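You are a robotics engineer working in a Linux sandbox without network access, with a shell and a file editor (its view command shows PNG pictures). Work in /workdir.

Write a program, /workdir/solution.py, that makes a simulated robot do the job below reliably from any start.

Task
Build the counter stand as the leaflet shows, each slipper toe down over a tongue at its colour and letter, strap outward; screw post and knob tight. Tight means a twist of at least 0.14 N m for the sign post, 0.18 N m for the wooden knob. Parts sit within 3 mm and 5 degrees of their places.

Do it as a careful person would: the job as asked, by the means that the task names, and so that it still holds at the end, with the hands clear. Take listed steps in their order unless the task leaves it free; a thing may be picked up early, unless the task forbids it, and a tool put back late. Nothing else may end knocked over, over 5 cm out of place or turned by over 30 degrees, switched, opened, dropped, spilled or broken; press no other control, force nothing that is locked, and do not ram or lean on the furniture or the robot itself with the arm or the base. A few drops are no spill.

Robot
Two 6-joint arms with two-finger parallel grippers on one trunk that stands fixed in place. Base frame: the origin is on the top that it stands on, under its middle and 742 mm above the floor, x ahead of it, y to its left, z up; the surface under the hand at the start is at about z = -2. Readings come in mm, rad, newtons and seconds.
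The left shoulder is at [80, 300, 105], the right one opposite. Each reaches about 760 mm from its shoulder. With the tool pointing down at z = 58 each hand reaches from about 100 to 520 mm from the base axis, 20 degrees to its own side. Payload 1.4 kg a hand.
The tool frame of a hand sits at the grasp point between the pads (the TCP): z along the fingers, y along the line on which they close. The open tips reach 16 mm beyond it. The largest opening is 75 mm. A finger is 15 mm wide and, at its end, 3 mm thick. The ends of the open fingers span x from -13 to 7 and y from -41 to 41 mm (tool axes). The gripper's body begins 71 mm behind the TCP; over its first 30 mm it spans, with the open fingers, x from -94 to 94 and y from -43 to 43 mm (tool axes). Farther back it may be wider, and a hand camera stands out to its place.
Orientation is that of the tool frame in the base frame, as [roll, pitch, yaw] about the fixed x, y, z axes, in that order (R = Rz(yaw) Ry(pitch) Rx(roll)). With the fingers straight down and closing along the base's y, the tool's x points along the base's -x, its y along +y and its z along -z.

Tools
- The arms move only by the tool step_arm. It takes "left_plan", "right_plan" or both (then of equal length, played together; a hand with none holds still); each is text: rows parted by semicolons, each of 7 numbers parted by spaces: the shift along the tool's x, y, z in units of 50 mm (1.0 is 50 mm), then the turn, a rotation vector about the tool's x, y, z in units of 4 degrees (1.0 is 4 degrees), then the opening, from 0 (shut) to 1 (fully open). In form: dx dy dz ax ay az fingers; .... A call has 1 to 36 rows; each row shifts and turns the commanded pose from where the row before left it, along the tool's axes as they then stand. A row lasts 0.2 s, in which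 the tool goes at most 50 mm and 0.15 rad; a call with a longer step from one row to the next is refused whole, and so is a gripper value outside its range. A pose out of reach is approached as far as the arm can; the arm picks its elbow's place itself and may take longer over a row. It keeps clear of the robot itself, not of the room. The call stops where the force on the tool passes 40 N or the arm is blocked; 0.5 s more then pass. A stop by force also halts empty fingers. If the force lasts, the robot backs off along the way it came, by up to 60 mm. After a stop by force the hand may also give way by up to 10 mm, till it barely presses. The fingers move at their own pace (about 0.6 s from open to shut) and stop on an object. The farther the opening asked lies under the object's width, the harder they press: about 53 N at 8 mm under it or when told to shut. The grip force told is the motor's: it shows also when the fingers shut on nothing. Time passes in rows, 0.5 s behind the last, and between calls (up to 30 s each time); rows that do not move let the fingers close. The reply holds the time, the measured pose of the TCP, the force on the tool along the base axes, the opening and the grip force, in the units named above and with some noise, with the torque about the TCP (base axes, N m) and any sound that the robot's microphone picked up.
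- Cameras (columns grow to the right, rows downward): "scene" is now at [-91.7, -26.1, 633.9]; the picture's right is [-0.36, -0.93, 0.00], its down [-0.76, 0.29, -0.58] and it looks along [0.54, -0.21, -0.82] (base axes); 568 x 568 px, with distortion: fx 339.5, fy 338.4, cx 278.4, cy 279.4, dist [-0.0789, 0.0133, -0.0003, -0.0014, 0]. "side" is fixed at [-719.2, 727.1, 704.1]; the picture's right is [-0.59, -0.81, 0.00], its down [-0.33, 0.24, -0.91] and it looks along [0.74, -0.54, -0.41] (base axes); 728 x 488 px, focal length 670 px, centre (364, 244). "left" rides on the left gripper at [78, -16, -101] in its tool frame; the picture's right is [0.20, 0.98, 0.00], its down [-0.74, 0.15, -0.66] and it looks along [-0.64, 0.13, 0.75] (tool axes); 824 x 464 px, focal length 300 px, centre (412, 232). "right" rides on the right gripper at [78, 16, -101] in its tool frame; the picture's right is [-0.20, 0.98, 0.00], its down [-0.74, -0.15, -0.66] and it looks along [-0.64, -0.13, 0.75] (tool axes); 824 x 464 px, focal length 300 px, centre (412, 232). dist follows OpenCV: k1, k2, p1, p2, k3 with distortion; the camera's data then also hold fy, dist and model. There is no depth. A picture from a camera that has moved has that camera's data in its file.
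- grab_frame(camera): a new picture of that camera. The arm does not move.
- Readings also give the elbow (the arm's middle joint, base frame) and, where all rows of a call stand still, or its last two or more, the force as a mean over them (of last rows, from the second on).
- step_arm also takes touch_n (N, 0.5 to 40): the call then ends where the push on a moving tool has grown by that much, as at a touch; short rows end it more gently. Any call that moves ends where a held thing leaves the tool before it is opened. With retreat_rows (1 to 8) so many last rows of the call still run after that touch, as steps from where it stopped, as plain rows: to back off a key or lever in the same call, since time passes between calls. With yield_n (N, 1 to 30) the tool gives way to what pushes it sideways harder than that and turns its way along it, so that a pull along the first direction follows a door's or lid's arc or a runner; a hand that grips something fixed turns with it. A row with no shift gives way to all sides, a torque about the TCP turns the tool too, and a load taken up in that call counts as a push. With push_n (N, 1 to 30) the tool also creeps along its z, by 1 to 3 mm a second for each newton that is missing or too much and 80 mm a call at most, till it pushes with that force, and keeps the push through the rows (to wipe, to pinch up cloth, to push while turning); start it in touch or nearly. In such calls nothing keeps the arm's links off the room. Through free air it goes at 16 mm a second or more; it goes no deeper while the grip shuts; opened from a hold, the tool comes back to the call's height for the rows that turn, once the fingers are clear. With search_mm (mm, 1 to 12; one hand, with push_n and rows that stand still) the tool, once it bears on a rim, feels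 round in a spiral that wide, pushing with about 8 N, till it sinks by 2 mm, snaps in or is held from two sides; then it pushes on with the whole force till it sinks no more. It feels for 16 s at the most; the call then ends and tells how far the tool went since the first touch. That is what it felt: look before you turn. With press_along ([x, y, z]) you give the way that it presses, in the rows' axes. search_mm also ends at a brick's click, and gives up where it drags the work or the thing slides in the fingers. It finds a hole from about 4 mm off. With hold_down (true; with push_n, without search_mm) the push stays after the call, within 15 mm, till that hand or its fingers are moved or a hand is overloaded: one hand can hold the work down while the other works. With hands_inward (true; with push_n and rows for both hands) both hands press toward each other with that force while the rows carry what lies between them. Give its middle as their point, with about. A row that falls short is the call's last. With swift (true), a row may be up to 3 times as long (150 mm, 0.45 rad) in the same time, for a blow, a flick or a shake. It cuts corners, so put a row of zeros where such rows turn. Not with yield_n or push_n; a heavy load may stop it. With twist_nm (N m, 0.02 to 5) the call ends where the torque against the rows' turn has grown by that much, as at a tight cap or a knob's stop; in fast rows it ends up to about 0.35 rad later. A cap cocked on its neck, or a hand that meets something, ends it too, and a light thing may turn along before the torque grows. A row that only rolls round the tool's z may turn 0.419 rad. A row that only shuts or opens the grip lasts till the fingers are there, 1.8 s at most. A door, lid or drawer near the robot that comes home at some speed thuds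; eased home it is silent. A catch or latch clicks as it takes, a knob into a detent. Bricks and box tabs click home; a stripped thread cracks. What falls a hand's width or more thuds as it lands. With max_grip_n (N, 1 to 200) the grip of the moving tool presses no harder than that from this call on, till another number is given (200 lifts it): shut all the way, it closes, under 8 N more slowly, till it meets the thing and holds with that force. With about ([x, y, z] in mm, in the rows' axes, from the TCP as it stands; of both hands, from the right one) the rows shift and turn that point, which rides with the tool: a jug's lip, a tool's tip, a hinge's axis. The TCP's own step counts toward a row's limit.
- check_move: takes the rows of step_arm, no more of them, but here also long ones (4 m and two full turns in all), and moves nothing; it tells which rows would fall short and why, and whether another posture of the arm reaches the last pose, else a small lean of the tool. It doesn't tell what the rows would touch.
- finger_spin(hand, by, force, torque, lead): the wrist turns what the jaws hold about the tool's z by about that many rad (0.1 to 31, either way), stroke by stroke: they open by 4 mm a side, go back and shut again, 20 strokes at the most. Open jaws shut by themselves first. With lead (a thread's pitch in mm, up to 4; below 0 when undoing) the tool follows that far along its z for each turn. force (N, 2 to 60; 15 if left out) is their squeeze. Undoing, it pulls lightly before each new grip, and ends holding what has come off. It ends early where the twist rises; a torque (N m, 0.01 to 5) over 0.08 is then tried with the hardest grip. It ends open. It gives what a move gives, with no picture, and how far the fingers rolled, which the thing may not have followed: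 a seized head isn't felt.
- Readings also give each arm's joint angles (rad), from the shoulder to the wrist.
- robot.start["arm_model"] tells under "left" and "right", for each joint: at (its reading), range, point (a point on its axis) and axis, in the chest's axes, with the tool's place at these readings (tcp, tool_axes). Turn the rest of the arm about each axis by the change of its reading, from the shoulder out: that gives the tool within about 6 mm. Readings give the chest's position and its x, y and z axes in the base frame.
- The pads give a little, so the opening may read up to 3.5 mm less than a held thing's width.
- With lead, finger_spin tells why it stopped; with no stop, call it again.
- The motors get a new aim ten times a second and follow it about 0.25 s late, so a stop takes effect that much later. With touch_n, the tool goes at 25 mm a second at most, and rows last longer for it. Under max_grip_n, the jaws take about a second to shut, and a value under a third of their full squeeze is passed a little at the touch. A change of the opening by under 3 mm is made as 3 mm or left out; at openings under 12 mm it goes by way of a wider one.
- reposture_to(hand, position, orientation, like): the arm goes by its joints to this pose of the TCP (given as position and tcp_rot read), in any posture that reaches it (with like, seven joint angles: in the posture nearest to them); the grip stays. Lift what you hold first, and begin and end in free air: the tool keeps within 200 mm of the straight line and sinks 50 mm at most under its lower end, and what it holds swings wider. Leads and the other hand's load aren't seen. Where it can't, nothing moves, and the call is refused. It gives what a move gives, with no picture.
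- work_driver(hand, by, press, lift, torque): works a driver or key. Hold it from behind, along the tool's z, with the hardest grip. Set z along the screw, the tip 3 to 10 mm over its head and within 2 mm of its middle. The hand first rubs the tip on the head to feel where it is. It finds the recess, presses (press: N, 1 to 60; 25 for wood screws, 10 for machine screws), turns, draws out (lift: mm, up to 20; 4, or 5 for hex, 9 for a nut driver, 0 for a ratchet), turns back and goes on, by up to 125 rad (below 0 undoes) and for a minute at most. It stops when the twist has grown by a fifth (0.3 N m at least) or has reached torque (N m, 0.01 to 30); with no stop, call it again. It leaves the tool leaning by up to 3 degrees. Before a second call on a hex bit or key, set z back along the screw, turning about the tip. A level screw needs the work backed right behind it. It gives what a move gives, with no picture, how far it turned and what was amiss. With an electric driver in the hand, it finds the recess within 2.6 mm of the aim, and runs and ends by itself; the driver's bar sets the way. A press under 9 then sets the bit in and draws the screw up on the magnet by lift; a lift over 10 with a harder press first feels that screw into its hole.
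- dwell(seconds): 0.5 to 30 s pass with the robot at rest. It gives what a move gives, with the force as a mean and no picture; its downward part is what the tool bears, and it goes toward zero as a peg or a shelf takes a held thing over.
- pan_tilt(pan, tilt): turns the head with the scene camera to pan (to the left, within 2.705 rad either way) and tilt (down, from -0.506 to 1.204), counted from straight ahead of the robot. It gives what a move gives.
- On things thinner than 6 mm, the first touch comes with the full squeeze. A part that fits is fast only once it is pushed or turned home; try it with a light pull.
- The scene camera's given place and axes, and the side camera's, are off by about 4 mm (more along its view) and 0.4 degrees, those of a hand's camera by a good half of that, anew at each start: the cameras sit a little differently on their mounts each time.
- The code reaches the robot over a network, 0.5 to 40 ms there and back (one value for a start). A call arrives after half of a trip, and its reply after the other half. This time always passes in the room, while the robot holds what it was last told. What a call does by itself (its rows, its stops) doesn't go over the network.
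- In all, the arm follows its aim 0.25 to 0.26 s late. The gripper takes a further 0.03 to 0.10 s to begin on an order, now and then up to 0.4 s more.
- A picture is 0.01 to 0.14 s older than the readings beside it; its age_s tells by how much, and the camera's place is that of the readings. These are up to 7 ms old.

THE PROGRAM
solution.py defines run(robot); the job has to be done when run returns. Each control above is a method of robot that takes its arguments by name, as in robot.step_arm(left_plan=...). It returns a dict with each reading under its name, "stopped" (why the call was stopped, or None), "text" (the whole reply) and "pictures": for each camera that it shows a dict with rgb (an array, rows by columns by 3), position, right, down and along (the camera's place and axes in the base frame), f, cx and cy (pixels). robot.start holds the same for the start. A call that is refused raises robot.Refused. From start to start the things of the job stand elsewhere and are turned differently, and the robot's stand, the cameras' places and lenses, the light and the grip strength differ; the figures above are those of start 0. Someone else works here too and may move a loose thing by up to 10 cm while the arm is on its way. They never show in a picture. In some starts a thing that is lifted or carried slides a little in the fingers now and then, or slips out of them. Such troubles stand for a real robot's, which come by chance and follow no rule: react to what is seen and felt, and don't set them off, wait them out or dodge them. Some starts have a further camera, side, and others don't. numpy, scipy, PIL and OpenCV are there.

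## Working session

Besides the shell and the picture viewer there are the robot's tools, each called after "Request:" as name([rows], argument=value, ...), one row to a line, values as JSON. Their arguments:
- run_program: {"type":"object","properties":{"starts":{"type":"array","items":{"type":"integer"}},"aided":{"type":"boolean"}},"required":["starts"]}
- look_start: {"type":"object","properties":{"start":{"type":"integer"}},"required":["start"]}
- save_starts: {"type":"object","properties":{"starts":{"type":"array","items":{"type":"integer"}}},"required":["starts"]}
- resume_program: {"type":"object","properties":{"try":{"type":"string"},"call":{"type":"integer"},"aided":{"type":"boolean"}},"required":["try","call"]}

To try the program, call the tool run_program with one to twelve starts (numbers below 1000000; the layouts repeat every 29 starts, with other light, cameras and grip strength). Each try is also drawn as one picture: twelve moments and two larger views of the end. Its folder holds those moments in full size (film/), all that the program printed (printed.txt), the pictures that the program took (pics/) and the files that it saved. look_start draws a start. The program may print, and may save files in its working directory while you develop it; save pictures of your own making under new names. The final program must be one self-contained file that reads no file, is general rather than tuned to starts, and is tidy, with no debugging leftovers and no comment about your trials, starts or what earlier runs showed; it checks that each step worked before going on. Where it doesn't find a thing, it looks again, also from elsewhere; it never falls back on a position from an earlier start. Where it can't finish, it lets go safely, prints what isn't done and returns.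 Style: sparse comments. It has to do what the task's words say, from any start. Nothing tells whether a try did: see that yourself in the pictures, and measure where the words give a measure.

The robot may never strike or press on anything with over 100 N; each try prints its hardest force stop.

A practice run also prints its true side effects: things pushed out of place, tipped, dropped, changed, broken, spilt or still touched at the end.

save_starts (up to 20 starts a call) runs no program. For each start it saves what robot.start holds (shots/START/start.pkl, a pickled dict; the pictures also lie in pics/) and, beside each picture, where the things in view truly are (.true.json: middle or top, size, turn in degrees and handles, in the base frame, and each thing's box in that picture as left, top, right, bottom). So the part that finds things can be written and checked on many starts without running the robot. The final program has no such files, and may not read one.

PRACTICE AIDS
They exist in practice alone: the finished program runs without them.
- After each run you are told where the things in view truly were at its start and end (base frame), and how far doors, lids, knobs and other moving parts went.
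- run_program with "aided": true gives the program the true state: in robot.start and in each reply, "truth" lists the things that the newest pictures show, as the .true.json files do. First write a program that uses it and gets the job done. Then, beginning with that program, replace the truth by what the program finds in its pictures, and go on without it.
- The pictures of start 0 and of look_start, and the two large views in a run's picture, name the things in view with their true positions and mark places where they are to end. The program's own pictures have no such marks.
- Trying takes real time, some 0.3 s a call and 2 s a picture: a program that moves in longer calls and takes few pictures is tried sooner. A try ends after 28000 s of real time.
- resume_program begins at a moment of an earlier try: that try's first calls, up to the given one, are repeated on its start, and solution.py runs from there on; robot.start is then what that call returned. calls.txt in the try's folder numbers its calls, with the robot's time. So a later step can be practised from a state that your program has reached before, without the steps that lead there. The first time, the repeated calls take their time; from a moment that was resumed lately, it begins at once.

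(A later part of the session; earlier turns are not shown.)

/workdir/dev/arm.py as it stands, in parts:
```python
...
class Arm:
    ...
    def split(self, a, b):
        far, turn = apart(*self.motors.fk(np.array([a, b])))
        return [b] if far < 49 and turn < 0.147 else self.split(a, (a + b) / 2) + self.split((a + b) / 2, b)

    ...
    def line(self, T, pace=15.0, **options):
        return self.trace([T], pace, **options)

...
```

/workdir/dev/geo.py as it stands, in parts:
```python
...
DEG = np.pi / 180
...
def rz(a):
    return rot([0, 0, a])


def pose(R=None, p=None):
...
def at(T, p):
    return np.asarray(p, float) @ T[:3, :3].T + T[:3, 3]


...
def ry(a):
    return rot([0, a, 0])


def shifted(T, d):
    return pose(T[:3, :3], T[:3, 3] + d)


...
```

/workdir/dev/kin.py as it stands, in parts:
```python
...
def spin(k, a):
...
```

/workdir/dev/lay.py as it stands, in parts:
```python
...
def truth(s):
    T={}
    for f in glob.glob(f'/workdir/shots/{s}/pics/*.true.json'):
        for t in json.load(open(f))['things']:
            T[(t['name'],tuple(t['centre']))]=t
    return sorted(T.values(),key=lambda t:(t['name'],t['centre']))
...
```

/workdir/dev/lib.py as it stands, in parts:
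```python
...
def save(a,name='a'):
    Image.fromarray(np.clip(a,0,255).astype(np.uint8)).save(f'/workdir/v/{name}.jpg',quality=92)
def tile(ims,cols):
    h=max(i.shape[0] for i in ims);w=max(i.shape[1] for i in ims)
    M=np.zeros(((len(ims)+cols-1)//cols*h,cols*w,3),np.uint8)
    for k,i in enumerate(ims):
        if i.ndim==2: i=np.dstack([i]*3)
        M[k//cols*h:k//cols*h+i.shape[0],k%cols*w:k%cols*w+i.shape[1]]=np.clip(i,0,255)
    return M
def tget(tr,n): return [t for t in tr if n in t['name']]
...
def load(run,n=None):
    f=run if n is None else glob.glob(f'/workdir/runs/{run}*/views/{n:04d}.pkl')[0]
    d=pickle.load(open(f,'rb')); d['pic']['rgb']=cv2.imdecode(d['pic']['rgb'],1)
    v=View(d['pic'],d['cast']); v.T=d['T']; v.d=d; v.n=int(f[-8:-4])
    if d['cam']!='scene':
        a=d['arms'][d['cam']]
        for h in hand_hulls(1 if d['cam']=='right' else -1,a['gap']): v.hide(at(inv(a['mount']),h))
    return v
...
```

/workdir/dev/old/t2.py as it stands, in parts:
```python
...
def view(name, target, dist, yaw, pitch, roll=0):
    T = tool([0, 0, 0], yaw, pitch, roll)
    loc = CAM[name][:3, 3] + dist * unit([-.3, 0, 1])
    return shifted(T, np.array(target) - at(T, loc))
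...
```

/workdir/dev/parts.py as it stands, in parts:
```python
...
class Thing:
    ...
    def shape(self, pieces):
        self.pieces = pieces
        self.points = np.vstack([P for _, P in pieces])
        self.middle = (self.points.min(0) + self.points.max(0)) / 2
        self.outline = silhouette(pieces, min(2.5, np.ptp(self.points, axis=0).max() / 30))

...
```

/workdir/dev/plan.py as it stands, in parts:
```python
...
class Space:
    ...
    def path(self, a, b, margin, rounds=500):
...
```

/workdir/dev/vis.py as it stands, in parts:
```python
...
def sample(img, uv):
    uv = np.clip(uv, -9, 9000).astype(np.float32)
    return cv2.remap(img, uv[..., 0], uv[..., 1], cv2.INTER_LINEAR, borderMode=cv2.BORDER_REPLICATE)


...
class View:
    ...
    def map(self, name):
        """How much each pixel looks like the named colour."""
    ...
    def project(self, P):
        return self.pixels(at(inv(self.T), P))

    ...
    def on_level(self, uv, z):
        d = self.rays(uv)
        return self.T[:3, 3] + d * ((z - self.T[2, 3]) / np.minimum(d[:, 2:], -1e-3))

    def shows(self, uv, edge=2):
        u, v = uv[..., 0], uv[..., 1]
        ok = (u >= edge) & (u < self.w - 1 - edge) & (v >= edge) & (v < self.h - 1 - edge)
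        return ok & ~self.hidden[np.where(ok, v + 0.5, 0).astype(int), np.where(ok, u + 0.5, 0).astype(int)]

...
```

```bash
cd /workdir/dev; cat lib.py lay.py mkcp.py lg.sh; ls ../runs; ls ../runs/018_start0 ../runs/018_start0/views; ls ../shots/0 ../shots/0/pics; cat ../shots/0/pics/*scene*.true.json | head -c 5000
```

```text
import os,sys,pickle,glob,time
for _f in 'geo kin plan vis models parts see arm carry job'.split():
    _p=f'/workdir/dev/{_f}.py'
    if os.path.exists(_p): exec(compile(open(_p).read(),_p,'exec'))
from PIL import Image
np.set_printoptions(precision=2,suppress=True,linewidth=170)
def save(a,name='a'):
    Image.fromarray(np.clip(a,0,255).astype(np.uint8)).save(f'/workdir/v/{name}.jpg',quality=92)
def tile(ims,cols):
    h=max(i.shape[0] for i in ims);w=max(i.shape[1] for i in ims)
    M=np.zeros(((len(ims)+cols-1)//cols*h,cols*w,3),np.uint8)
    for k,i in enumerate(ims):
        if i.ndim==2: i=np.dstack([i]*3)
        M[k//cols*h:k//cols*h+i.shape[0],k%cols*w:k%cols*w+i.shape[1]]=np.clip(i,0,255)
    return M
def tget(tr,n): return [t for t in tr if n in t['name']]
def tpose(t): return pose(rz(t['yaw']*DEG),t['centre'])
def draw(v,fit=None,k=0,C=None,outline=None,T=None,S=1,img=None,col=(0,255,0)):
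    im=cv2.resize(np.clip(v.rgb*np.where(v.hidden,.8,1)[...,None],0,255).astype(np.uint8),None,fx=S,fy=S,interpolation=cv2.INTER_CUBIC) if img is None else img
    C=v.T if C is None else C
    if T is None and fit is not None: T=fit.T
    def dots(uv,c):
        for u in np.clip((uv+.5)*S-.5,-99,9999): cv2.circle(im,tuple(u.round().astype(int)),1 if S>1 else 0,c,-1)
    if outline:
        M=inv(C)@T
        for g in outline(inv(M)[:3,3]): dots(v.pixels(at(M,g[1])),col)
    if fit is not None: dots(fit.hits,(255,0,0))
    return im
def load(run,n=None):
    f=run if n is None else glob.glob(f'/workdir/runs/{run}*/views/{n:04d}.pkl')[0]
    d=pickle.load(open(f,'rb')); d['pic']['rgb']=cv2.imdecode(d['pic']['rgb'],1)
    v=View(d['pic'],d['cast']); v.T=d['T']; v.d=d; v.n=int(f[-8:-4])
    if d['cam']!='scene':
        a=d['arms'][d['cam']]
        for h in hand_hulls(1 if d['cam']=='right' else -1,a['gap']): v.hide(at(inv(a['mount']),h))
    return v
def tagged(run,tag):
    return [f for f in sorted(glob.glob(f'/workdir/runs/{run}*/views/*.pkl')) if tag in pickle.load(open(f,'rb'))['tag']]
def sends(run):
    f=open(glob.glob(f'/workdir/runs/{run}*/sends.pkl')[0],'rb'); S=[]
    while True:
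        try: S.append(pickle.load(f))
        except EOFError: return S
def plot(series,w=400,h=260,title=''):
    im=np.full((h,w,3),255,np.uint8); X=np.concatenate([s[0] for s in series]);Y=np.concatenate([s[1] for s in series])
    x0,x1,y0,y1=X.min(),X.max()+1e-9,Y.min(),Y.max()+1e-9
    f=lambda x,y:(int(30+(x-x0)/(x1-x0)*(w-40)),int(h-18-(y-y0)/(y1-y0)*(h-36)))
    if y0<0<y1: cv2.line(im,f(x0,0),f(x1,0),(180,180,180))
    for k,s in enumerate(series):
        for x,y in zip(*s[:2]): cv2.circle(im,f(x,y),2,[(255,0,0),(0,0,255),(0,160,0),(200,120,0),(160,0,160),(0,160,160)][k%6],-1)
    for t,p in ((title,(w//3,12)),('%.3g'%y1,(0,20)),('%.3g'%y0,(0,h-20)),('%.3g'%x0,(25,h-3)),('%.3g'%x1,(w-45,h-3))): cv2.putText(im,t,p,0,.38,(0,0,0))
    return im

_TH={}
def mk(k,s):
    if k not in _TH: _TH[k]=rack() if k=='rack' else Tongue(k) if 'tongue' in k else Slipper(k,k.split()[0]) if ' ' in k else globals()[k.capitalize()]()
    t=_TH[k]
    if s.get('foot'): t.shape(t.model(t.colour,s['foot']))
    return t
def placed(v,k):
    s=v.d['things'][k]; return v.d['arms'][s['hand']]['T']@s['grip'] if s['hand'] else s['T']
def show(run,ns,names=(),cols=2,name='a',scale=1):
    ims=[]
    for n in ns:
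        v=load(run,n); im=draw(v,outline=base_outline([]),T=v.d['base'])
        for k in names: im=draw(v,outline=mk(k,v.d['things'][k]).outline,T=placed(v,k),img=im)
        cv2.putText(im,'%d %s'%(n,v.d['cam']),(5,18),0,.6,(255,255,0),2); ims.append(cv2.resize(im,None,fx=scale,fy=scale,interpolation=cv2.INTER_AREA))
    save(tile(ims,cols),name)
import json,glob,os,pickle
def truth(s):
    T={}
    for f in glob.glob(f'/workdir/shots/{s}/pics/*.true.json'):
        for t in json.load(open(f))['things']:
            T[(t['name'],tuple(t['centre']))]=t
    return sorted(T.values(),key=lambda t:(t['name'],t['centre']))
if __name__=='__main__':
  for s in sorted(map(int,os.listdir('shots'))):
    d=pickle.load(open(f'shots/{s}/start.pkl','rb'))
    print('==',s,d['left_position'],d['right_position'],d['head pan, tilt'],d['chest position'],{c:(p['rgb'].shape[:2],p['f']) for c,p in d['pictures'].items()},d['pictures']['scene']['position'])
    print('   '+'; '.join(f"{t['name'].replace('small ','').replace('-foot slipper','').replace('wooden ','').replace('stand ','')} {[int(x) for x in t['centre'][:2]]} {int(t['yaw'])}" for t in truth(s)))
    print('   ',set((t['name'].split()[-1],tuple(t['size']),tuple(t['foot_top_z']),t['tilt']) for t in truth(s)) if s<4 else '')
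# python3 mkcp.py RUN N  -> cp.py
import sys,pickle,glob,zlib,base64,cv2
r=glob.glob(f'/workdir/runs/{sys.argv[1]}*')[0]; n=int(sys.argv[2])
d=pickle.load(open(f'{r}/cp{n}.pkl','rb')); d['n']=n; d['pics']={}
for f in sorted(glob.glob(r+'/views/*.pkl')):
    v=pickle.load(open(f,'rb'))
    if v['cam'] not in d['pics']: d['pics'][v['cam']]=dict(v['pic'],rgb=cv2.imdecode(v['pic']['rgb'],1).shape)
    if {'left','right'}<=set(d['pics']): break
open('/workdir/dev/cp.py','w').write('_CP = %r\n'%base64.b64encode(zlib.compress(pickle.dumps(d))))
# sh lg.sh RUN [n]
for r in /workdir/runs/$1*; do echo $r; grep -v " pic \| base \| sight \| settle \|restored\|reply: stopped\| watch " $r/log.txt | cut -c1-170 | grep -v "^   *File\|^    " | tail -${2:-50}; done
003_start0
004_start17
005_start17
005_start4
005_start6
006_start18
006_start20
007_start18
008_start18
008_start20
009_start6
010_start18
010_start6
011_start6
012_start6
013_start6
014_start18
014_start6
015_start18
016_start18
017_start18
018_start0
018_start1
018_start2
018_start3
018_start5
018_start7
018_start8
018_start9
../runs/018_start0:
calls.txt
film
film.png
log.txt
pics
printed.txt
sends.pkl
solution.py
views

../runs/018_start0/views:
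0006.pkl
0008.pkl
0010.pkl
0011.pkl
0012.pkl
../shots/0:
pics
start.pkl

../shots/0/pics:
000_left.json
000_left.png
000_left.true.json
000_right.json
000_right.png
000_right.true.json
000_scene.json
000_scene.png
000_scene.true.json
000_side.json
000_side.png
000_side.true.json
{"time_s": 0.0, "things": [{"name": "stand base", "centre": [394.0, -194.0, 18.0], "size": [250.0, 250.0, 40.0], "yaw": -82.0, "tilt": 0, "foot_top_z": [-2.0, 38.0], "box": [216, 215, 323, 303]}, {"name": "small orange right-foot slipper", "centre": [388.0, -584.0, 22.0], "size": [64.0, 161.0, 48.0], "yaw": -14.0, "tilt": 0, "foot_top_z": [-2.0, 46.0], "box": [417, 207, 439, 226]}, {"name": "small orange left-foot slipper", "centre": [428.0, 163.0, 22.0], "size": [64.0, 161.0, 48.0], "yaw": -172.0, "tilt": 0, "foot_top_z": [-2.0, 46.0], "box": [79, 270, 152, 313]}, {"name": "small purple right-foot slipper", "centre": [150.0, 161.0, 22.0], "size": [64.0, 161.0, 48.0], "yaw": 86.0, "tilt": 0, "foot_top_z": [-2.0, 46.0], "box": [113, 366, 155, 456]}, {"name": "small purple left-foot slipper", "centre": [573.0, -595.0, 22.0], "size": [64.0, 161.0, 48.0], "yaw": 173.0, "tilt": 0, "foot_top_z": [-2.0, 46.0]}, {"name": "small teal right-foot slipper", "centre": [220.0, -543.0, 22.0], "size": [64.0, 161.0, 48.0], "yaw": -2.0, "tilt": 0, "foot_top_z": [-2.0, 46.0], "box": [411, 251, 466, 286]}, {"name": "small teal left-foot slipper", "centre": [297.0, 160.0, 22.0], "size": [64.0, 161.0, 48.0], "yaw": 177.0, "tilt": 0, "foot_top_z": [-2.0, 46.0], "box": [83, 319, 164, 362]}, {"name": "wooden tongue", "centre": [272.0, 7.0, 64.0], "size": [36.0, 4.0, 122.0], "yaw": -93.0, "tilt": 3, "foot_top_z": [3.0, 126.0], "box": [180, 293, 208, 328]}, {"name": "wooden tongue", "centre": [306.0, 5.0, 64.0], "size": [36.0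, 4.0, 122.0], "yaw": -93.0, "tilt": 3, "foot_top_z": [3.0, 126.0], "box": [177, 281, 204, 308]}, {"name": "wooden tongue", "centre": [346.0, 2.0, 64.0], "size": [36.0, 4.0, 122.0], "yaw": -93.0, "tilt": 3, "foot_top_z": [3.0, 126.0], "box": [174, 265, 201, 293]}, {"name": "wooden tongue", "centre": [392.0, 0.0, 64.0], "size": [36.0, 4.0, 122.0], "yaw": -93.0, "tilt": 3, "foot_top_z": [3.0, 126.0], "box": [171, 246, 198, 278]}, {"name": "wooden tongue", "centre": [432.0, -3.0, 64.0], "size": [36.0, 4.0, 122.0], "yaw": -93.0, "tilt": 3, "foot_top_z": [3.0, 126.0], "box": [168, 231, 194, 265]}, {"name": "wooden tongue", "centre": [466.0, -5.0, 64.0], "size": [36.0, 4.0, 122.0], "yaw": -93.0, "tilt": 3, "foot_top_z": [3.0, 126.0], "box": [167, 222, 192, 252]}, {"name": "stand sign", "centre": [202.0, -306.0, 23.0], "size": [120.0, 20.0, 50.0], "yaw": -88.0, "tilt": 0, "foot_top_z": [-2.0, 48.0], "box": [323, 285, 371, 321]}, {"name": "sign post", "centre": [516.0, -383.0, 138.0], "size": [25.0, 25.0, 251.0], "yaw": -85.0, "tilt": 0, "foot_top_z": [12.0, 263.0], "box": [314, 124, 334, 207]}, {"name": "wooden knob", "centre": [323.0, -389.0, 12.0], "size": [32.0, 32.0, 28.0], "yaw": 174.0, "tilt": 0, "foot_top_z": [-2.0, 26.0], "box": [351, 246, 365, 261]}]}
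```

View /workdir/start0/pics/000_side.png

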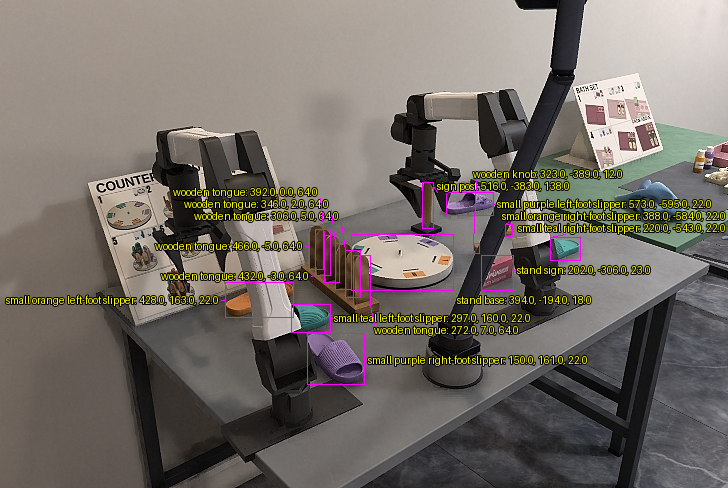

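View /workdir/v/a.jpg

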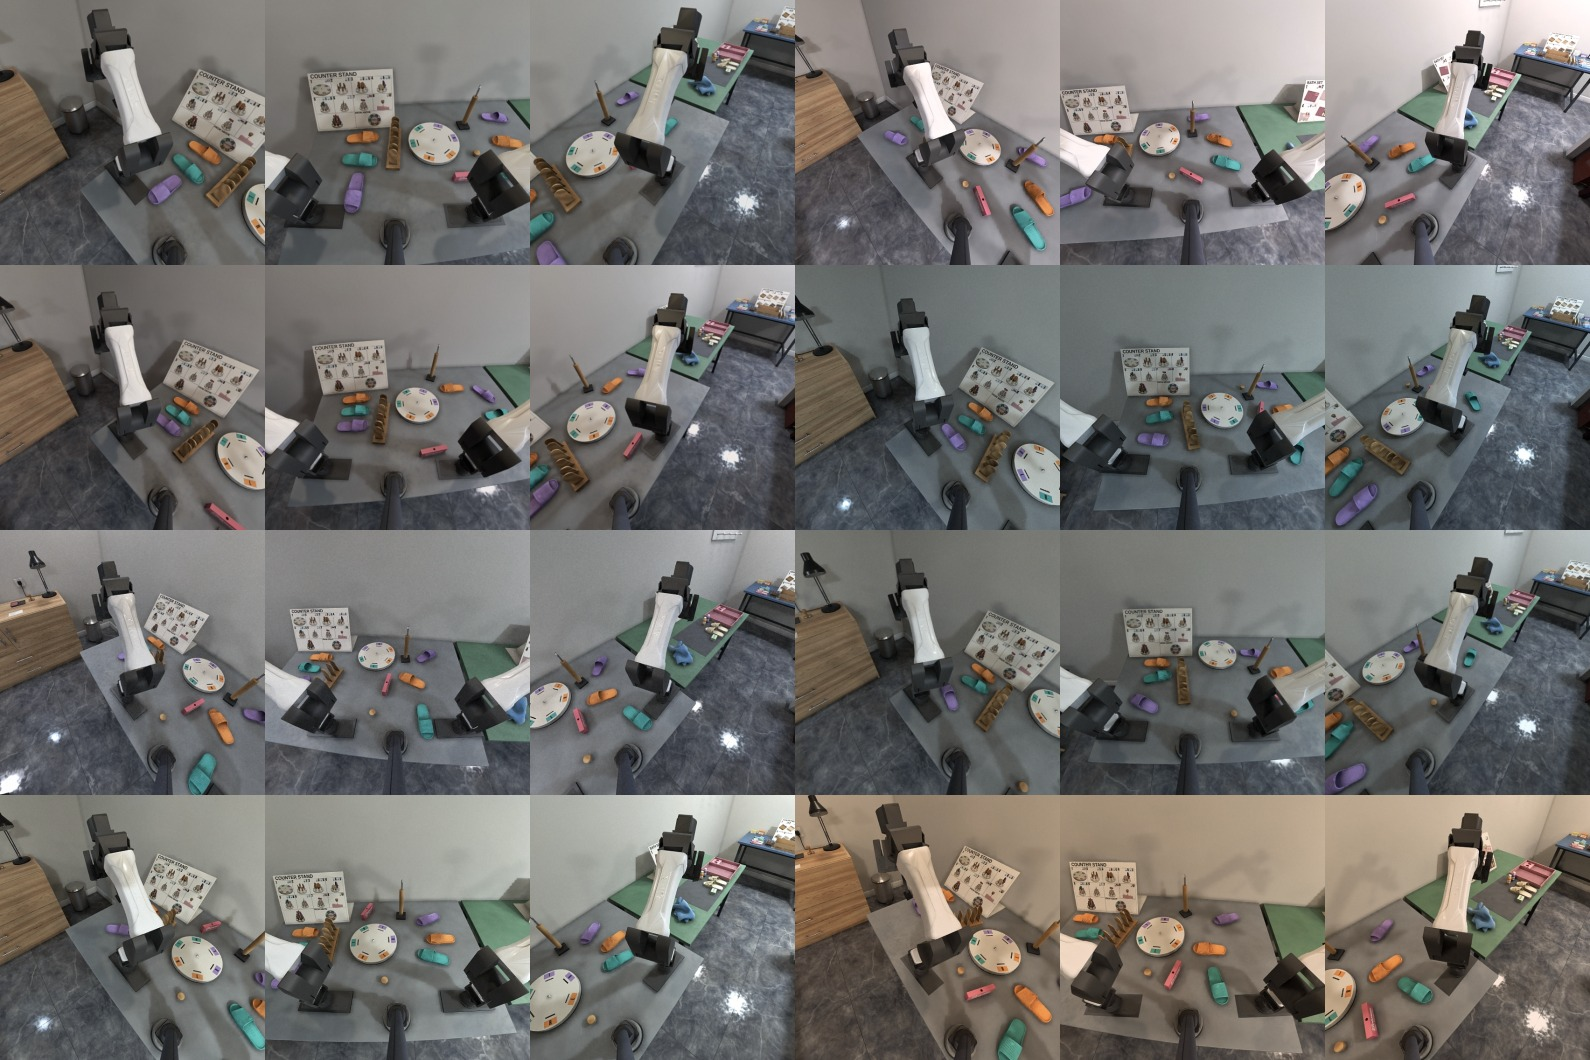

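```bash
cd /workdir; python3 - <<'E'
import sys; sys.path.insert(0,'dev')
from lay import *
import numpy as np
for s in sorted(map(int,os.listdir('shots'))):
    d=pickle.load(open(f'shots/{s}/start.pkl','rb'))
    T=truth(s)
    def g(k):
        t=[t for t in T if k in t['name']]
        return '%s(%d,%d,%d)'%(k[:1]+k.split()[-1][:1].upper(),*np.mean([x['centre'][:2] for x in t],0),t[0]['yaw']) if t else k[:1]+'?'
    print(s,np.round(d['left_position']).astype(int),np.round(d['right_position']).astype(int),' '.join(g(k) for k in ('base','tongue','orange left','teal left','purple right','orange right','teal right','purple left','post','stand sign','knob')))
E
```

```text
0 [398 295 126] [ 398 -294  121] bB(394,-194,-82) tT(369,1,-93) oL(428,163,-172) tL(297,160,177) pR(150,161,86) oR(388,-584,-14) tR(220,-543,-2) pL(573,-595,173) pP(516,-383,-85) sS(202,-306,-88) kK(323,-389,174)
1 [189 632 113] [ 399 -295  120] bB(402,194,11) tT(232,381,-89) oL(394,549,179) tL(234,571,-175) pR(42,567,-154) oR(387,-178,-23) tR(231,-197,-21) pL(590,-61,14) pP(449,-10,-81) sS(156,1,61) kK(159,97,61)
2 [398 295 125] [ 400 -295  120] bB(406,-135,-87) tT(293,62,-95) oL(450,229,-169) tL(361,216,-173) pR(265,215,-176) oR(540,-382,4) tR(326,-597,-173) pL(491,-584,124) pP(648,-261,-114) sS(129,-178,100) kK(207,-378,-111)
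3 [399 294 107] [ 398 -295  121] bB(366,-195,89) tT(245,-1,-79) oL(423,191,-173) tL(311,170,-163) pR(177,185,176) oR(363,-592,13) tR(116,-543,-122) pL(581,-572,176) pP(479,-396,-80) sS(343,-424,-25) kK(554,-371,130)
4 [399 295 116] [ 398 -294  121] bB(360,-126,-92) tT(362,83,-87) oL(479,260,-179) tL(387,245,176) pR(260,289,-146) oR(369,-488,-166) tR(199,-435,-92) pL(550,-400,-45) pP(593,-221,-122) sS(162,-142,-37) kK(390,-292,161)
5 [188 625 117] [ 398 -294  120] bB(519,129,-4) tT(288,393,-107) oL(503,521,179) tL(408,570,-10) pR(265,555,-100) oR(320,-96,-31) tR(93,-139,95) pL(517,-215,-145) pP(496,-67,-87) sS(284,48,166) kK(128,112,62)
6 [396 295 137] [ 397 -295  129] bB(376,105,-90) tT(380,287,-90) oL(490,437,-176) tL(350,491,169) pR(194,447,89) oR(366,-208,2) tR(90,-116,-83) pL(509,-249,-13) pP(581,29,-117) sS(612,-95,-109) kK(181,-25,99)
7 [398 299 111] [ 396 -295  124] bB(538,-187,-83) tT(305,35,-84) oL(455,202,180) tL(350,182,-161) pR(188,226,-26) oR(389,-574,16) tR(173,-592,-161) pL(548,-430,175) pP(411,-403,-74) sS(219,-414,75) kK(136,-214,-134)
8 [396 295 115] [ 398 -294  120] bB(355,122,-84) tT(339,357,-86) oL(425,537,-179) tL(315,523,-174) pR(164,515,-138) oR(376,-246,0) tR(265,-186,-20) pL(527,-200,25) pP(565,-32,-93) sS(588,184,-21) kK(146,54,-84)
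9 [161 536 148] [ 398 -295  124] bB(400,150,-6) tT(400,366,-110) oL(526,629,175) tL(409,548,-177) pR(306,643,-20) oR(317,-100,-6) tR(141,-118,101) pL(526,-219,19) pP(579,23,-57) sS(178,65,-23) kK(190,180,129)
10 [400 295 114] [ 399 -294  121] bB(551,-207,7) tT(265,-88,-74) oL(445,118,-178) tL(324,134,-173) pR(183,143,13) oR(373,-504,16) tR(170,-653,46) pL(608,-578,98) pP(579,-414,-73) sS(253,-234,-140) kK(277,-340,154)
11 [395 295 116] [ 397 -294  121] bB(362,-169,-88) tT(353,42,-97) oL(436,260,-176) tL(335,255,171) pR(173,191,-85) oR(436,-578,-18) tR(142,-592,12) pL(677,-422,-179) pP(568,-232,-48) sS(159,-89,98) kK(339,-340,118)
13 [161 543 125] [ 395 -295  124] bB(370,180,-97) tT(375,401,-76) oL(471,594,177) tL(339,578,162) pR(157,617,-110) oR(371,-195,-9) tR(212,-186,-124) pL(510,-179,-29) pP(483,-22,-126) sS(623,139,90) kK(127,45,-78)
14 [397 295 128] [ 400 -298  129] bB(369,-143,-16) tT(332,69,-100) oL(512,229,176) tL(407,238,178) pR(280,219,-171) oR(316,-515,-5) tR(169,-434,106) pL(462,-634,137) pP(376,-357,-135) sS(184,-316,7) kK(176,-124,113)
15 [398 298 108] [ 399 -294  121] bB(522,144,179) tT(285,350,-96) oL(414,535,177) tL(290,516,174) pR(79,501,110) oR(352,-215,18) tR(157,-82,-164) pL(623,-190,-173) pP(444,-57,-73) sS(305,84,-65) kK(252,199,-147)
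16 [398 294 125] [ 394 -295  126] bB(390,-157,-90) tT(310,43,-87) oL(499,162,179) tL(387,247,173) pR(252,275,-18) oR(377,-538,-10) tR(192,-475,113) pL(509,-565,-7) pP(600,-348,-59) sS(624,-176,38) kK(213,-237,-109)
17 [391 294 119] [ 398 -295  120] bB(360,161,-87) tT(312,360,-90) oL(425,523,177) tL(324,559,180) pR(199,616,-166) oR(377,-216,1) tR(225,-189,-15) pL(553,-189,83) pP(552,-5,-70) sS(133,-37,38) kK(387,-59,43)
18 [192 628 120] [ 398 -295  120] bB(375,205,-98) tT(291,429,-100) oL(492,510,-178) tL(398,581,-180) pR(136,597,3) oR(368,-142,6) tR(258,-113,1) pL(578,-195,92) pP(580,118,-128) sS(276,16,-177) kK(131,55,-2)
19 [397 295 133] [ 399 -295  120] bB(408,137,-85) tT(317,345,-106) oL(449,531,179) tL(295,517,-179) pR(140,550,171) oR(370,-202,4) tR(156,-282,6) pL(566,-258,-173) pP(540,-63,-123) sS(164,-31,-64) kK(184,221,-33)
20 [398 294 123] [ 398 -295  120] bB(279,-208,-16) tT(381,-13,-99) oL(471,128,167) tL(338,140,-169) pR(230,144,169) oR(297,-601,-7) tR(55,-567,63) pL(467,-647,141) pP(486,-448,-121) sS(557,-250,111) kK(140,-423,16)
21 [189 631 120] [ 395 -294  127] bB(418,173,-6) tT(396,366,-102) oL(520,530,-179) tL(368,553,139) pR(163,606,3) oR(368,-118,-4) tR(220,-190,-147) pL(487,-205,-4) pP(628,92,-58) sS(116,148,-163) kK(228,138,-2)
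22 [397 295 111] [ 398 -294  119] bB(303,133,-82) tT(258,329,-84) oL(384,479,-169) tL(263,482,-178) pR(114,534,-118) oR(349,-294,3) tR(166,-164,-23) pL(573,-242,60) pP(547,1,-117) sS(518,148,24) kK(344,-145,-27)
23 [189 630 112] [ 398 -294  120] bB(368,265,90) tT(257,442,-87) oL(444,635,175) tL(255,603,175) pR(67,586,-92) oR(361,-62,16) tR(103,-113,-178) pL(474,-212,-80) pP(572,81,-110) sS(141,121,-72) kK(484,97,-149)
24 [192 628 122] [ 395 -295  124] bB(393,236,-91) tT(342,433,-101) oL(496,606,-174) tL(285,585,171) pR(124,505,24) oR(336,-199,-27) tR(219,-149,-6) pL(568,-156,65) pP(616,116,-92) sS(175,216,-144) kK(238,-5,63)
25 [396 294 115] [ 399 -295  120] bB(374,160,-89) tT(271,362,-73) oL(405,552,-170) tL(274,562,-141) pR(72,539,-32) oR(362,-156,-1) tR(241,-238,11) pL(532,-212,122) pP(452,-78,-56) sS(165,109,110) kK(233,-98,-125)
26 [397 295 115] [ 400 -295  120] bB(344,-181,-104) tT(358,26,-88) oL(453,214,176) tL(339,166,174) pR(208,178,4) oR(380,-563,0) tR(204,-550,38) pL(551,-552,162) pP(553,-403,-95) sS(442,-391,-21) kK(177,-416,115)
27 [189 624 116] [ 398 -295  120] bB(287,230,4) tT(260,435,-87) oL(412,599,-179) tL(314,580,-177) pR(123,579,63) oR(333,-131,-1) tR(163,-101,-76) pL(484,-36,-41) pP(479,183,-87) sS(562,280,152) kK(92,31,-179)
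28 [190 624 112] [ 398 -294  124] bB(366,133,81) tT(377,351,-95) oL(455,488,170) tL(247,523,167) pR(86,461,-57) oR(325,-279,-5) tR(223,-219,5) pL(561,-254,-72) pP(366,-91,-104) sS(120,134,-79) kK(56,-99,10)
41 [189 630 122] [ 398 -295  120] bB(422,163,-92) tT(403,376,-97) oL(514,561,173) tL(343,515,178) pR(156,522,36) oR(360,-215,7) tR(209,-203,50) pL(588,-108,-24) pP(481,-17,-99) sS(350,-27,-162) kK(178,-7,-66)
```

```bash
cd /workdir/dev; mkdir -p old; mv s[0-9]*.py t[4-9].py t11.py slip.npy slipT.pkl old/; cat > s1.py <<'E'
from lib import *
ims=[]
for r,n,b in (('018_start0',8,(70,120,330,320)),('018_start9',8,(0,120,260,320))):
    v=load(r,n); ims.append(cv2.resize(v.rgb[b[1]:b[3],b[0]:b[2]],None,fx=3,fy=3,interpolation=cv2.INTER_CUBIC))
for s,b in ((0,(60,140,320,340)),(1,(60,140,320,340))):
    d=pickle.load(open(f'/workdir/shots/{s}/start.pkl','rb'))
    if 'side' in d['pictures']:
        v=View(d['pictures']['side']); ims.append(cv2.resize(v.rgb[b[1]:b[3],b[0]:b[2]],None,fx=3,fy=3,interpolation=cv2.INTER_CUBIC))
print([s for s in range(29) if s!=12 and 'side' in pickle.load(open(f'/workdir/shots/{s}/start.pkl','rb'))['pictures']])
save(tile(ims,2))
E
python3 s1.py
```

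```text
[0, 1, 2, 3, 4, 5, 6, 7, 8, 9, 10, 11, 13, 14, 15, 16, 17, 18, 19, 20, 21, 22, 23, 24, 25, 26, 27, 28]
```

View /workdir/v/a.jpg

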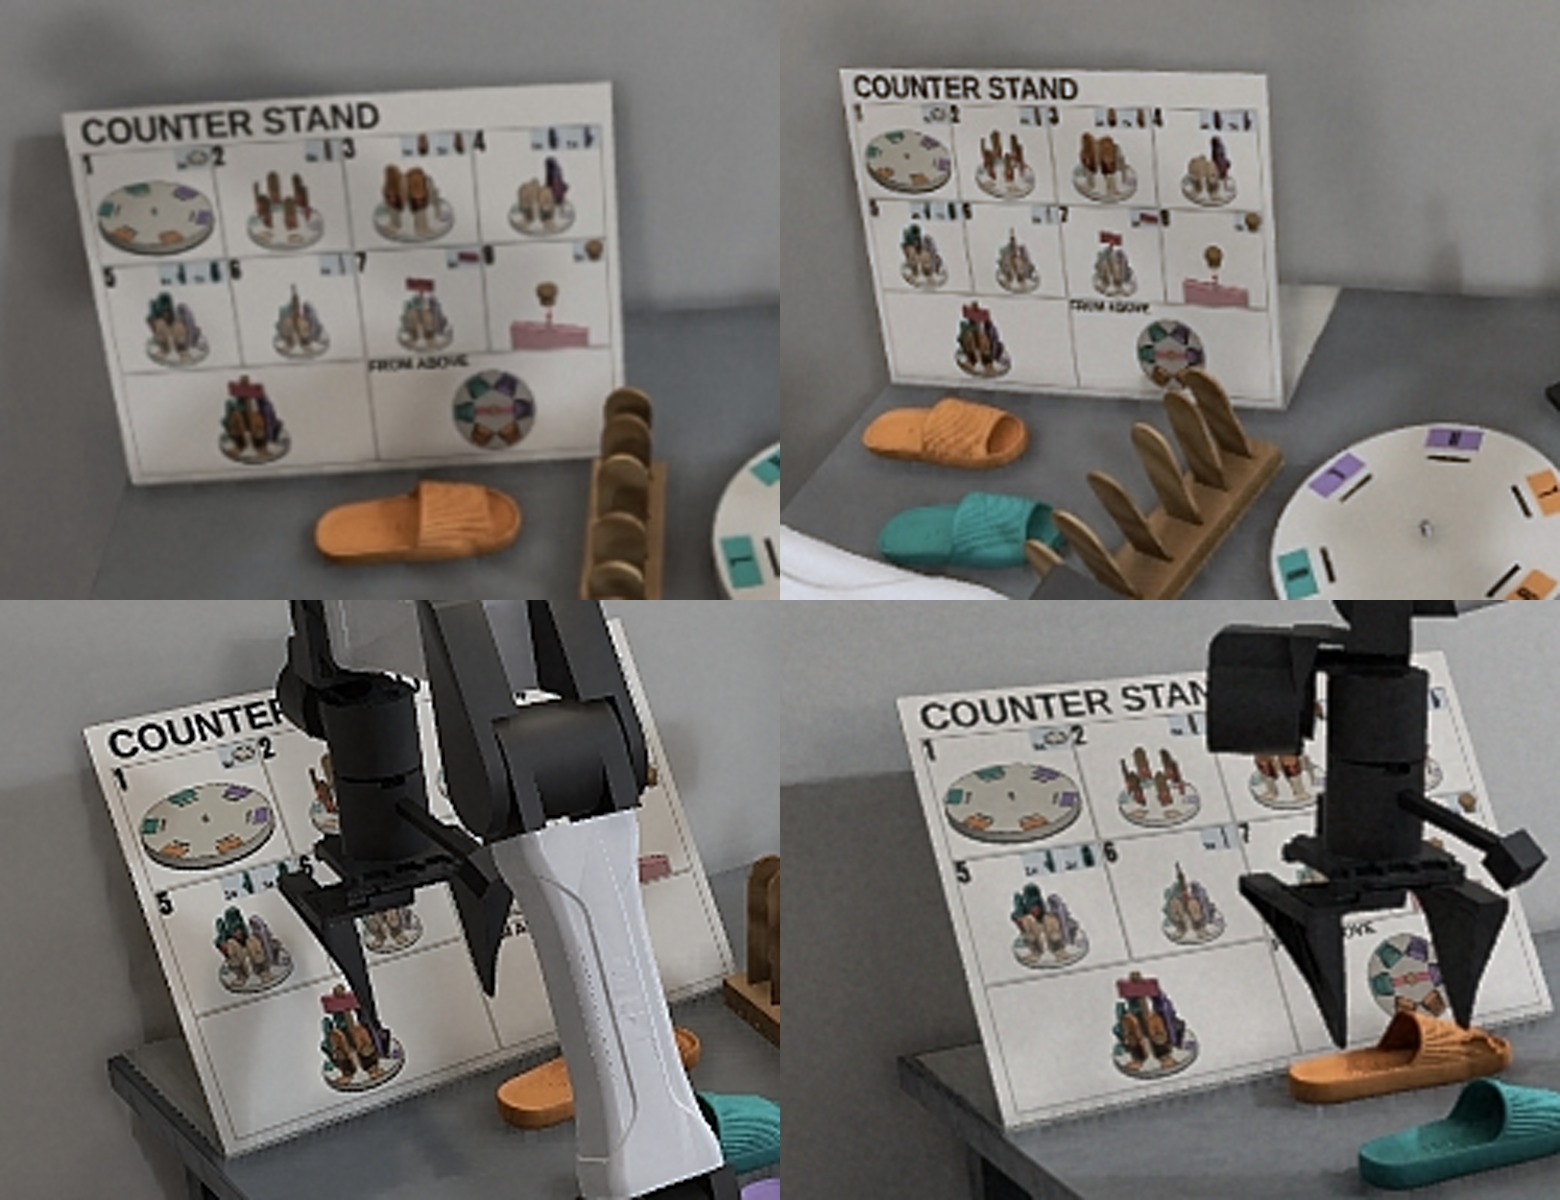

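```bash
cd /workdir/dev; cat > s1.py <<'E'
from lib import *
obs=[('018_start0',(70,120),[(62,112),(611,82),(133,484),None]),('018_start9',(0,120),[(60,69),(486,74),(111,383),(503,408)])]
V=[load(r,8) for r,_,_ in obs]
Z=[tget(v.d['truth'],'base')[0]['foot_top_z'][0] for v in V]
vs=View(pickle.load(open('/workdir/shots/0/start.pkl','rb'))['pictures']['side'])
def cor(x,k):
    W,H,l=x[:3]; T=pose(rz(x[5+3*k]),[x[3+3*k],x[4+3*k],Z[k]])@pose(ry(l))
    return T,at(T,[[0,W/2,H],[0,-W/2,H],[0,W/2,0],[0,-W/2,0]])
def f(x):
    r=[]
    for k,(_,o,P) in enumerate(obs):
        uv=V[k].project(cor(x,k)[1]); r+=[uv[i]-((np.array(p)+.5)/3-.5+o) for i,p in enumerate(P) if p]
    uv=vs.project(cor(x,0)[1]); r+=[uv[i]-((np.array(p)+.5)/3-.5+(60,140)) for i,p in ((0,(82,130)),(2,(228,555)),(1,(620,20)))]
    return np.ravel(r)
s=optimize.least_squares(f,[420,300,.3,500,200,0,600,500,0]); print(s.x,s.x[2]/DEG,s.fun)
ims=[]
for k in (0,1):
    T,_=cor(s.x,k); Y,Zz=np.meshgrid(np.arange(240,-240,-.6),np.arange(330,-30,-.6))
    im=sample(V[k].rgb,V[k].project(at(T,np.stack([0*Y,Y,Zz],-1)))).astype(np.uint8)
    for y in range(-200,201,50): cv2.putText(im,str(y),(int((240-y)/.6),590),0,.4,(255,255,0)); cv2.line(im,(int((240-y)/.6),560),(int((240-y)/.6),580),(255,255,0))
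    for z in range(0,301,50): cv2.putText(im,'_'+str(z),(0,int((330-z)/.6)),0,.4,(255,255,0))
    ims.append(im)
save(tile(ims,2))
E
python3 s1.py
```

```text
[421.23 302.91   0.51 497.32 208.86   0.07 592.94 529.77  -0.1 ] 29.258888219636376 [ 0.35 -1.54  0.57 -0.79  0.56 -1.67 -0.39  0.25 -0.85  0.2   1.42 -0.07  0.08  0.05 -0.01  1.64  0.23  3.84  0.1   0.23]
```

View /workdir/v/a.jpg

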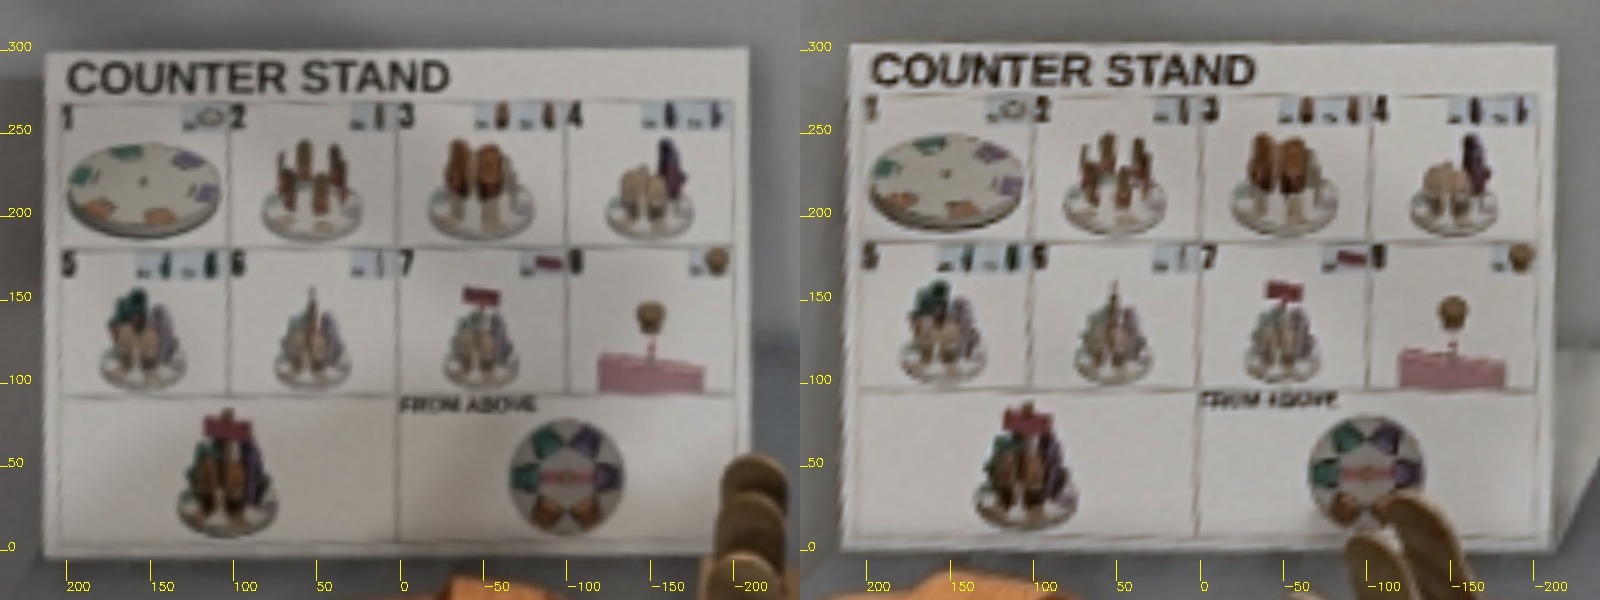

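```bash
cd /workdir/dev
cat >> see.py <<'E'


def seek_leaflet(view, floor, rng):
    """Pose of the leaflet's foot, by its title and figures."""
    P = np.mgrid[0:1, -205:206:10, 5:300:10].reshape(3, -1).T
    ink = np.any([(P[:, 1] > a) & (P[:, 1] < b) & (P[:, 2] > c) & (P[:, 2] < d) for a, b, c, d in LEAFLET_INK], 0)
    P, dark = at(LEAFLET_LEAN, P), view.map("dark")
    dark = np.minimum(cv2.morphologyEx(dark, cv2.MORPH_TOPHAT, np.ones((31, 31))), 0.9)

    def scores(X, some, blur):
        uv = view.project(P[some] @ spin(2, -X[:, 2]) + np.column_stack([X[:, :2], np.full(len(X), floor)])[:, None])
        seen = sample(cv2.GaussianBlur(dark, (0, 0), blur), uv) * view.shows(uv)
        return seen[:, ink[some]].mean(1) - 0.5 * seen[:, ink[some]].std(1) - seen[:, ~ink[some]].mean(1)

    few = np.r_[np.flatnonzero(ink)[::7], np.flatnonzero(~ink)[::31]]
    X = np.mgrid[300:800:16, -800:800:16, -0.6:0.61:0.08].reshape(3, -1).T
    value = np.concatenate([scores(part, few, 3) for part in np.array_split(X, 8)])
    for size in (1, 0.6, 0.3, 0.15):
        X = np.repeat(X[np.argsort(-value)[:30]], 20, 0) + rng.normal(size=(600, 3)) * [9, 9, 0.05] * size
        value = scores(X, slice(None), 1 + 1.5 * size)
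    x, y, turn = X[value.argmax()]
    return value.max(), pose(rz(turn), [x, y, floor])


def stencil(view, thing, T):
    """Weights of the pixels in and round the thing's silhouette, and the place of their corner in the picture."""
    loops = [view.project(at(T, P)) for colour, P in thing.pieces if colour]
    lo, hi = (np.clip(f(np.vstack(loops), 0), -150, [view.w + 150, view.h + 150]) for f in (np.min, np.max))
    rim = int(2 + (hi - lo).min() / 15)
    lo = lo.astype(int) - rim - 2
    inside = np.zeros((hi - lo + rim + 3).astype(int)[::-1], np.uint8)
    for loop in loops:
        cv2.fillConvexPoly(inside, cv2.convexHull(np.clip((loop - lo) * 8, -3e4, 3e4).astype(np.int32)), 1, shift=3)
    weights = 1.6 * inside - 0.6 * cv2.dilate(inside, np.ones((2 * rim + 1,) * 2))
    return (weights / max(np.abs(weights).sum(), 1)).astype(np.float32), lo


def agreement(view, thing, T, evidence, slide=0):
    """How well the silhouette covers the evidence when it may slide by so many pixels, and the pose where it does."""
    weights, lo = stencil(view, thing, T)
    size = np.array(weights.shape[::-1]) + 2 * slide
    window = cv2.warpAffine(evidence, np.column_stack([np.eye(2), slide - lo]), tuple(size.tolist()), flags=cv2.INTER_NEAREST)
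    _, peak, _, where = cv2.minMaxLoc(cv2.matchTemplate(window, weights, cv2.TM_CCORR))
    middle = at(T, thing.middle)
    return peak, shifted(T, view.on_level(view.project(middle) + where - slide, middle[2])[0] - middle)


def guesses(view, thing, evidence, rests, level):
    """Poses at which the thing would explain a patch of its colour, best first."""
    count, _, stats, middles = cv2.connectedComponentsWithStats(cv2.medianBlur((evidence > 0.2).astype(np.uint8), 3))
    found = []
    for k in 1 + np.argsort(-stats[1:, 4])[:8]:
        p = view.on_level(middles[k], level(np.zeros(3)) + 20)[0]
        for rest in rests:
            z = level(p) + at(rest, thing.middle)[2]
            spot = view.on_level(middles[k], z)[0]
            for turn in np.arange(0, 1 if thing.swings and abs(rest[2, 2]) > 0.99 else 360, 12) * DEG:
                T = pose(rz(turn) @ rest[:3, :3], spot) @ pose(p=-thing.middle)
                weights = stencil(view, thing, T)[0]
                if stats[k, 4] < 0.1 * (weights > 0).sum():
                    break
                peak, T = agreement(view, thing, T, evidence, int(max(*weights.shape, *stats[k, 2:4])) // 2)
                found.append(agreement(view, thing, T, evidence, 3) if peak > 0.15 else (peak, T))
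    return sorted((f for f in found if f[0] > 0.2), key=lambda f: -f[0])
E
cat >> models.py <<'E'


LEAFLET_LEAN = pose(ry(30 * DEG))
LEAFLET_INK = [(-30, 198, 274, 296), (35, 72, 205, 240), (-62, -28, 212, 245), (-172, -135, 200, 235), (135, 175, 110, 148),
               (38, 68, 108, 142), (-63, -35, 108, 158), (-180, -120, 96, 116), (82, 126, 20, 76), (-130, -70, 20, 72)]
E
cat > s2.py <<'E'
from lib import *
ims=[]
for f in sorted(glob.glob('/workdir/runs/008*/views/*.pkl'))+sorted(glob.glob('/workdir/runs/007*/views/*.pkl')):
    d=pickle.load(open(f,'rb'))
    if 'sign' in d['tag'] and 'post' not in d['tag']: ims.append(cv2.imdecode(d['pic']['rgb'],1))
print(len(ims))
save(tile(ims[:4],2))
E
python3 s2.py
```

```text
5
```

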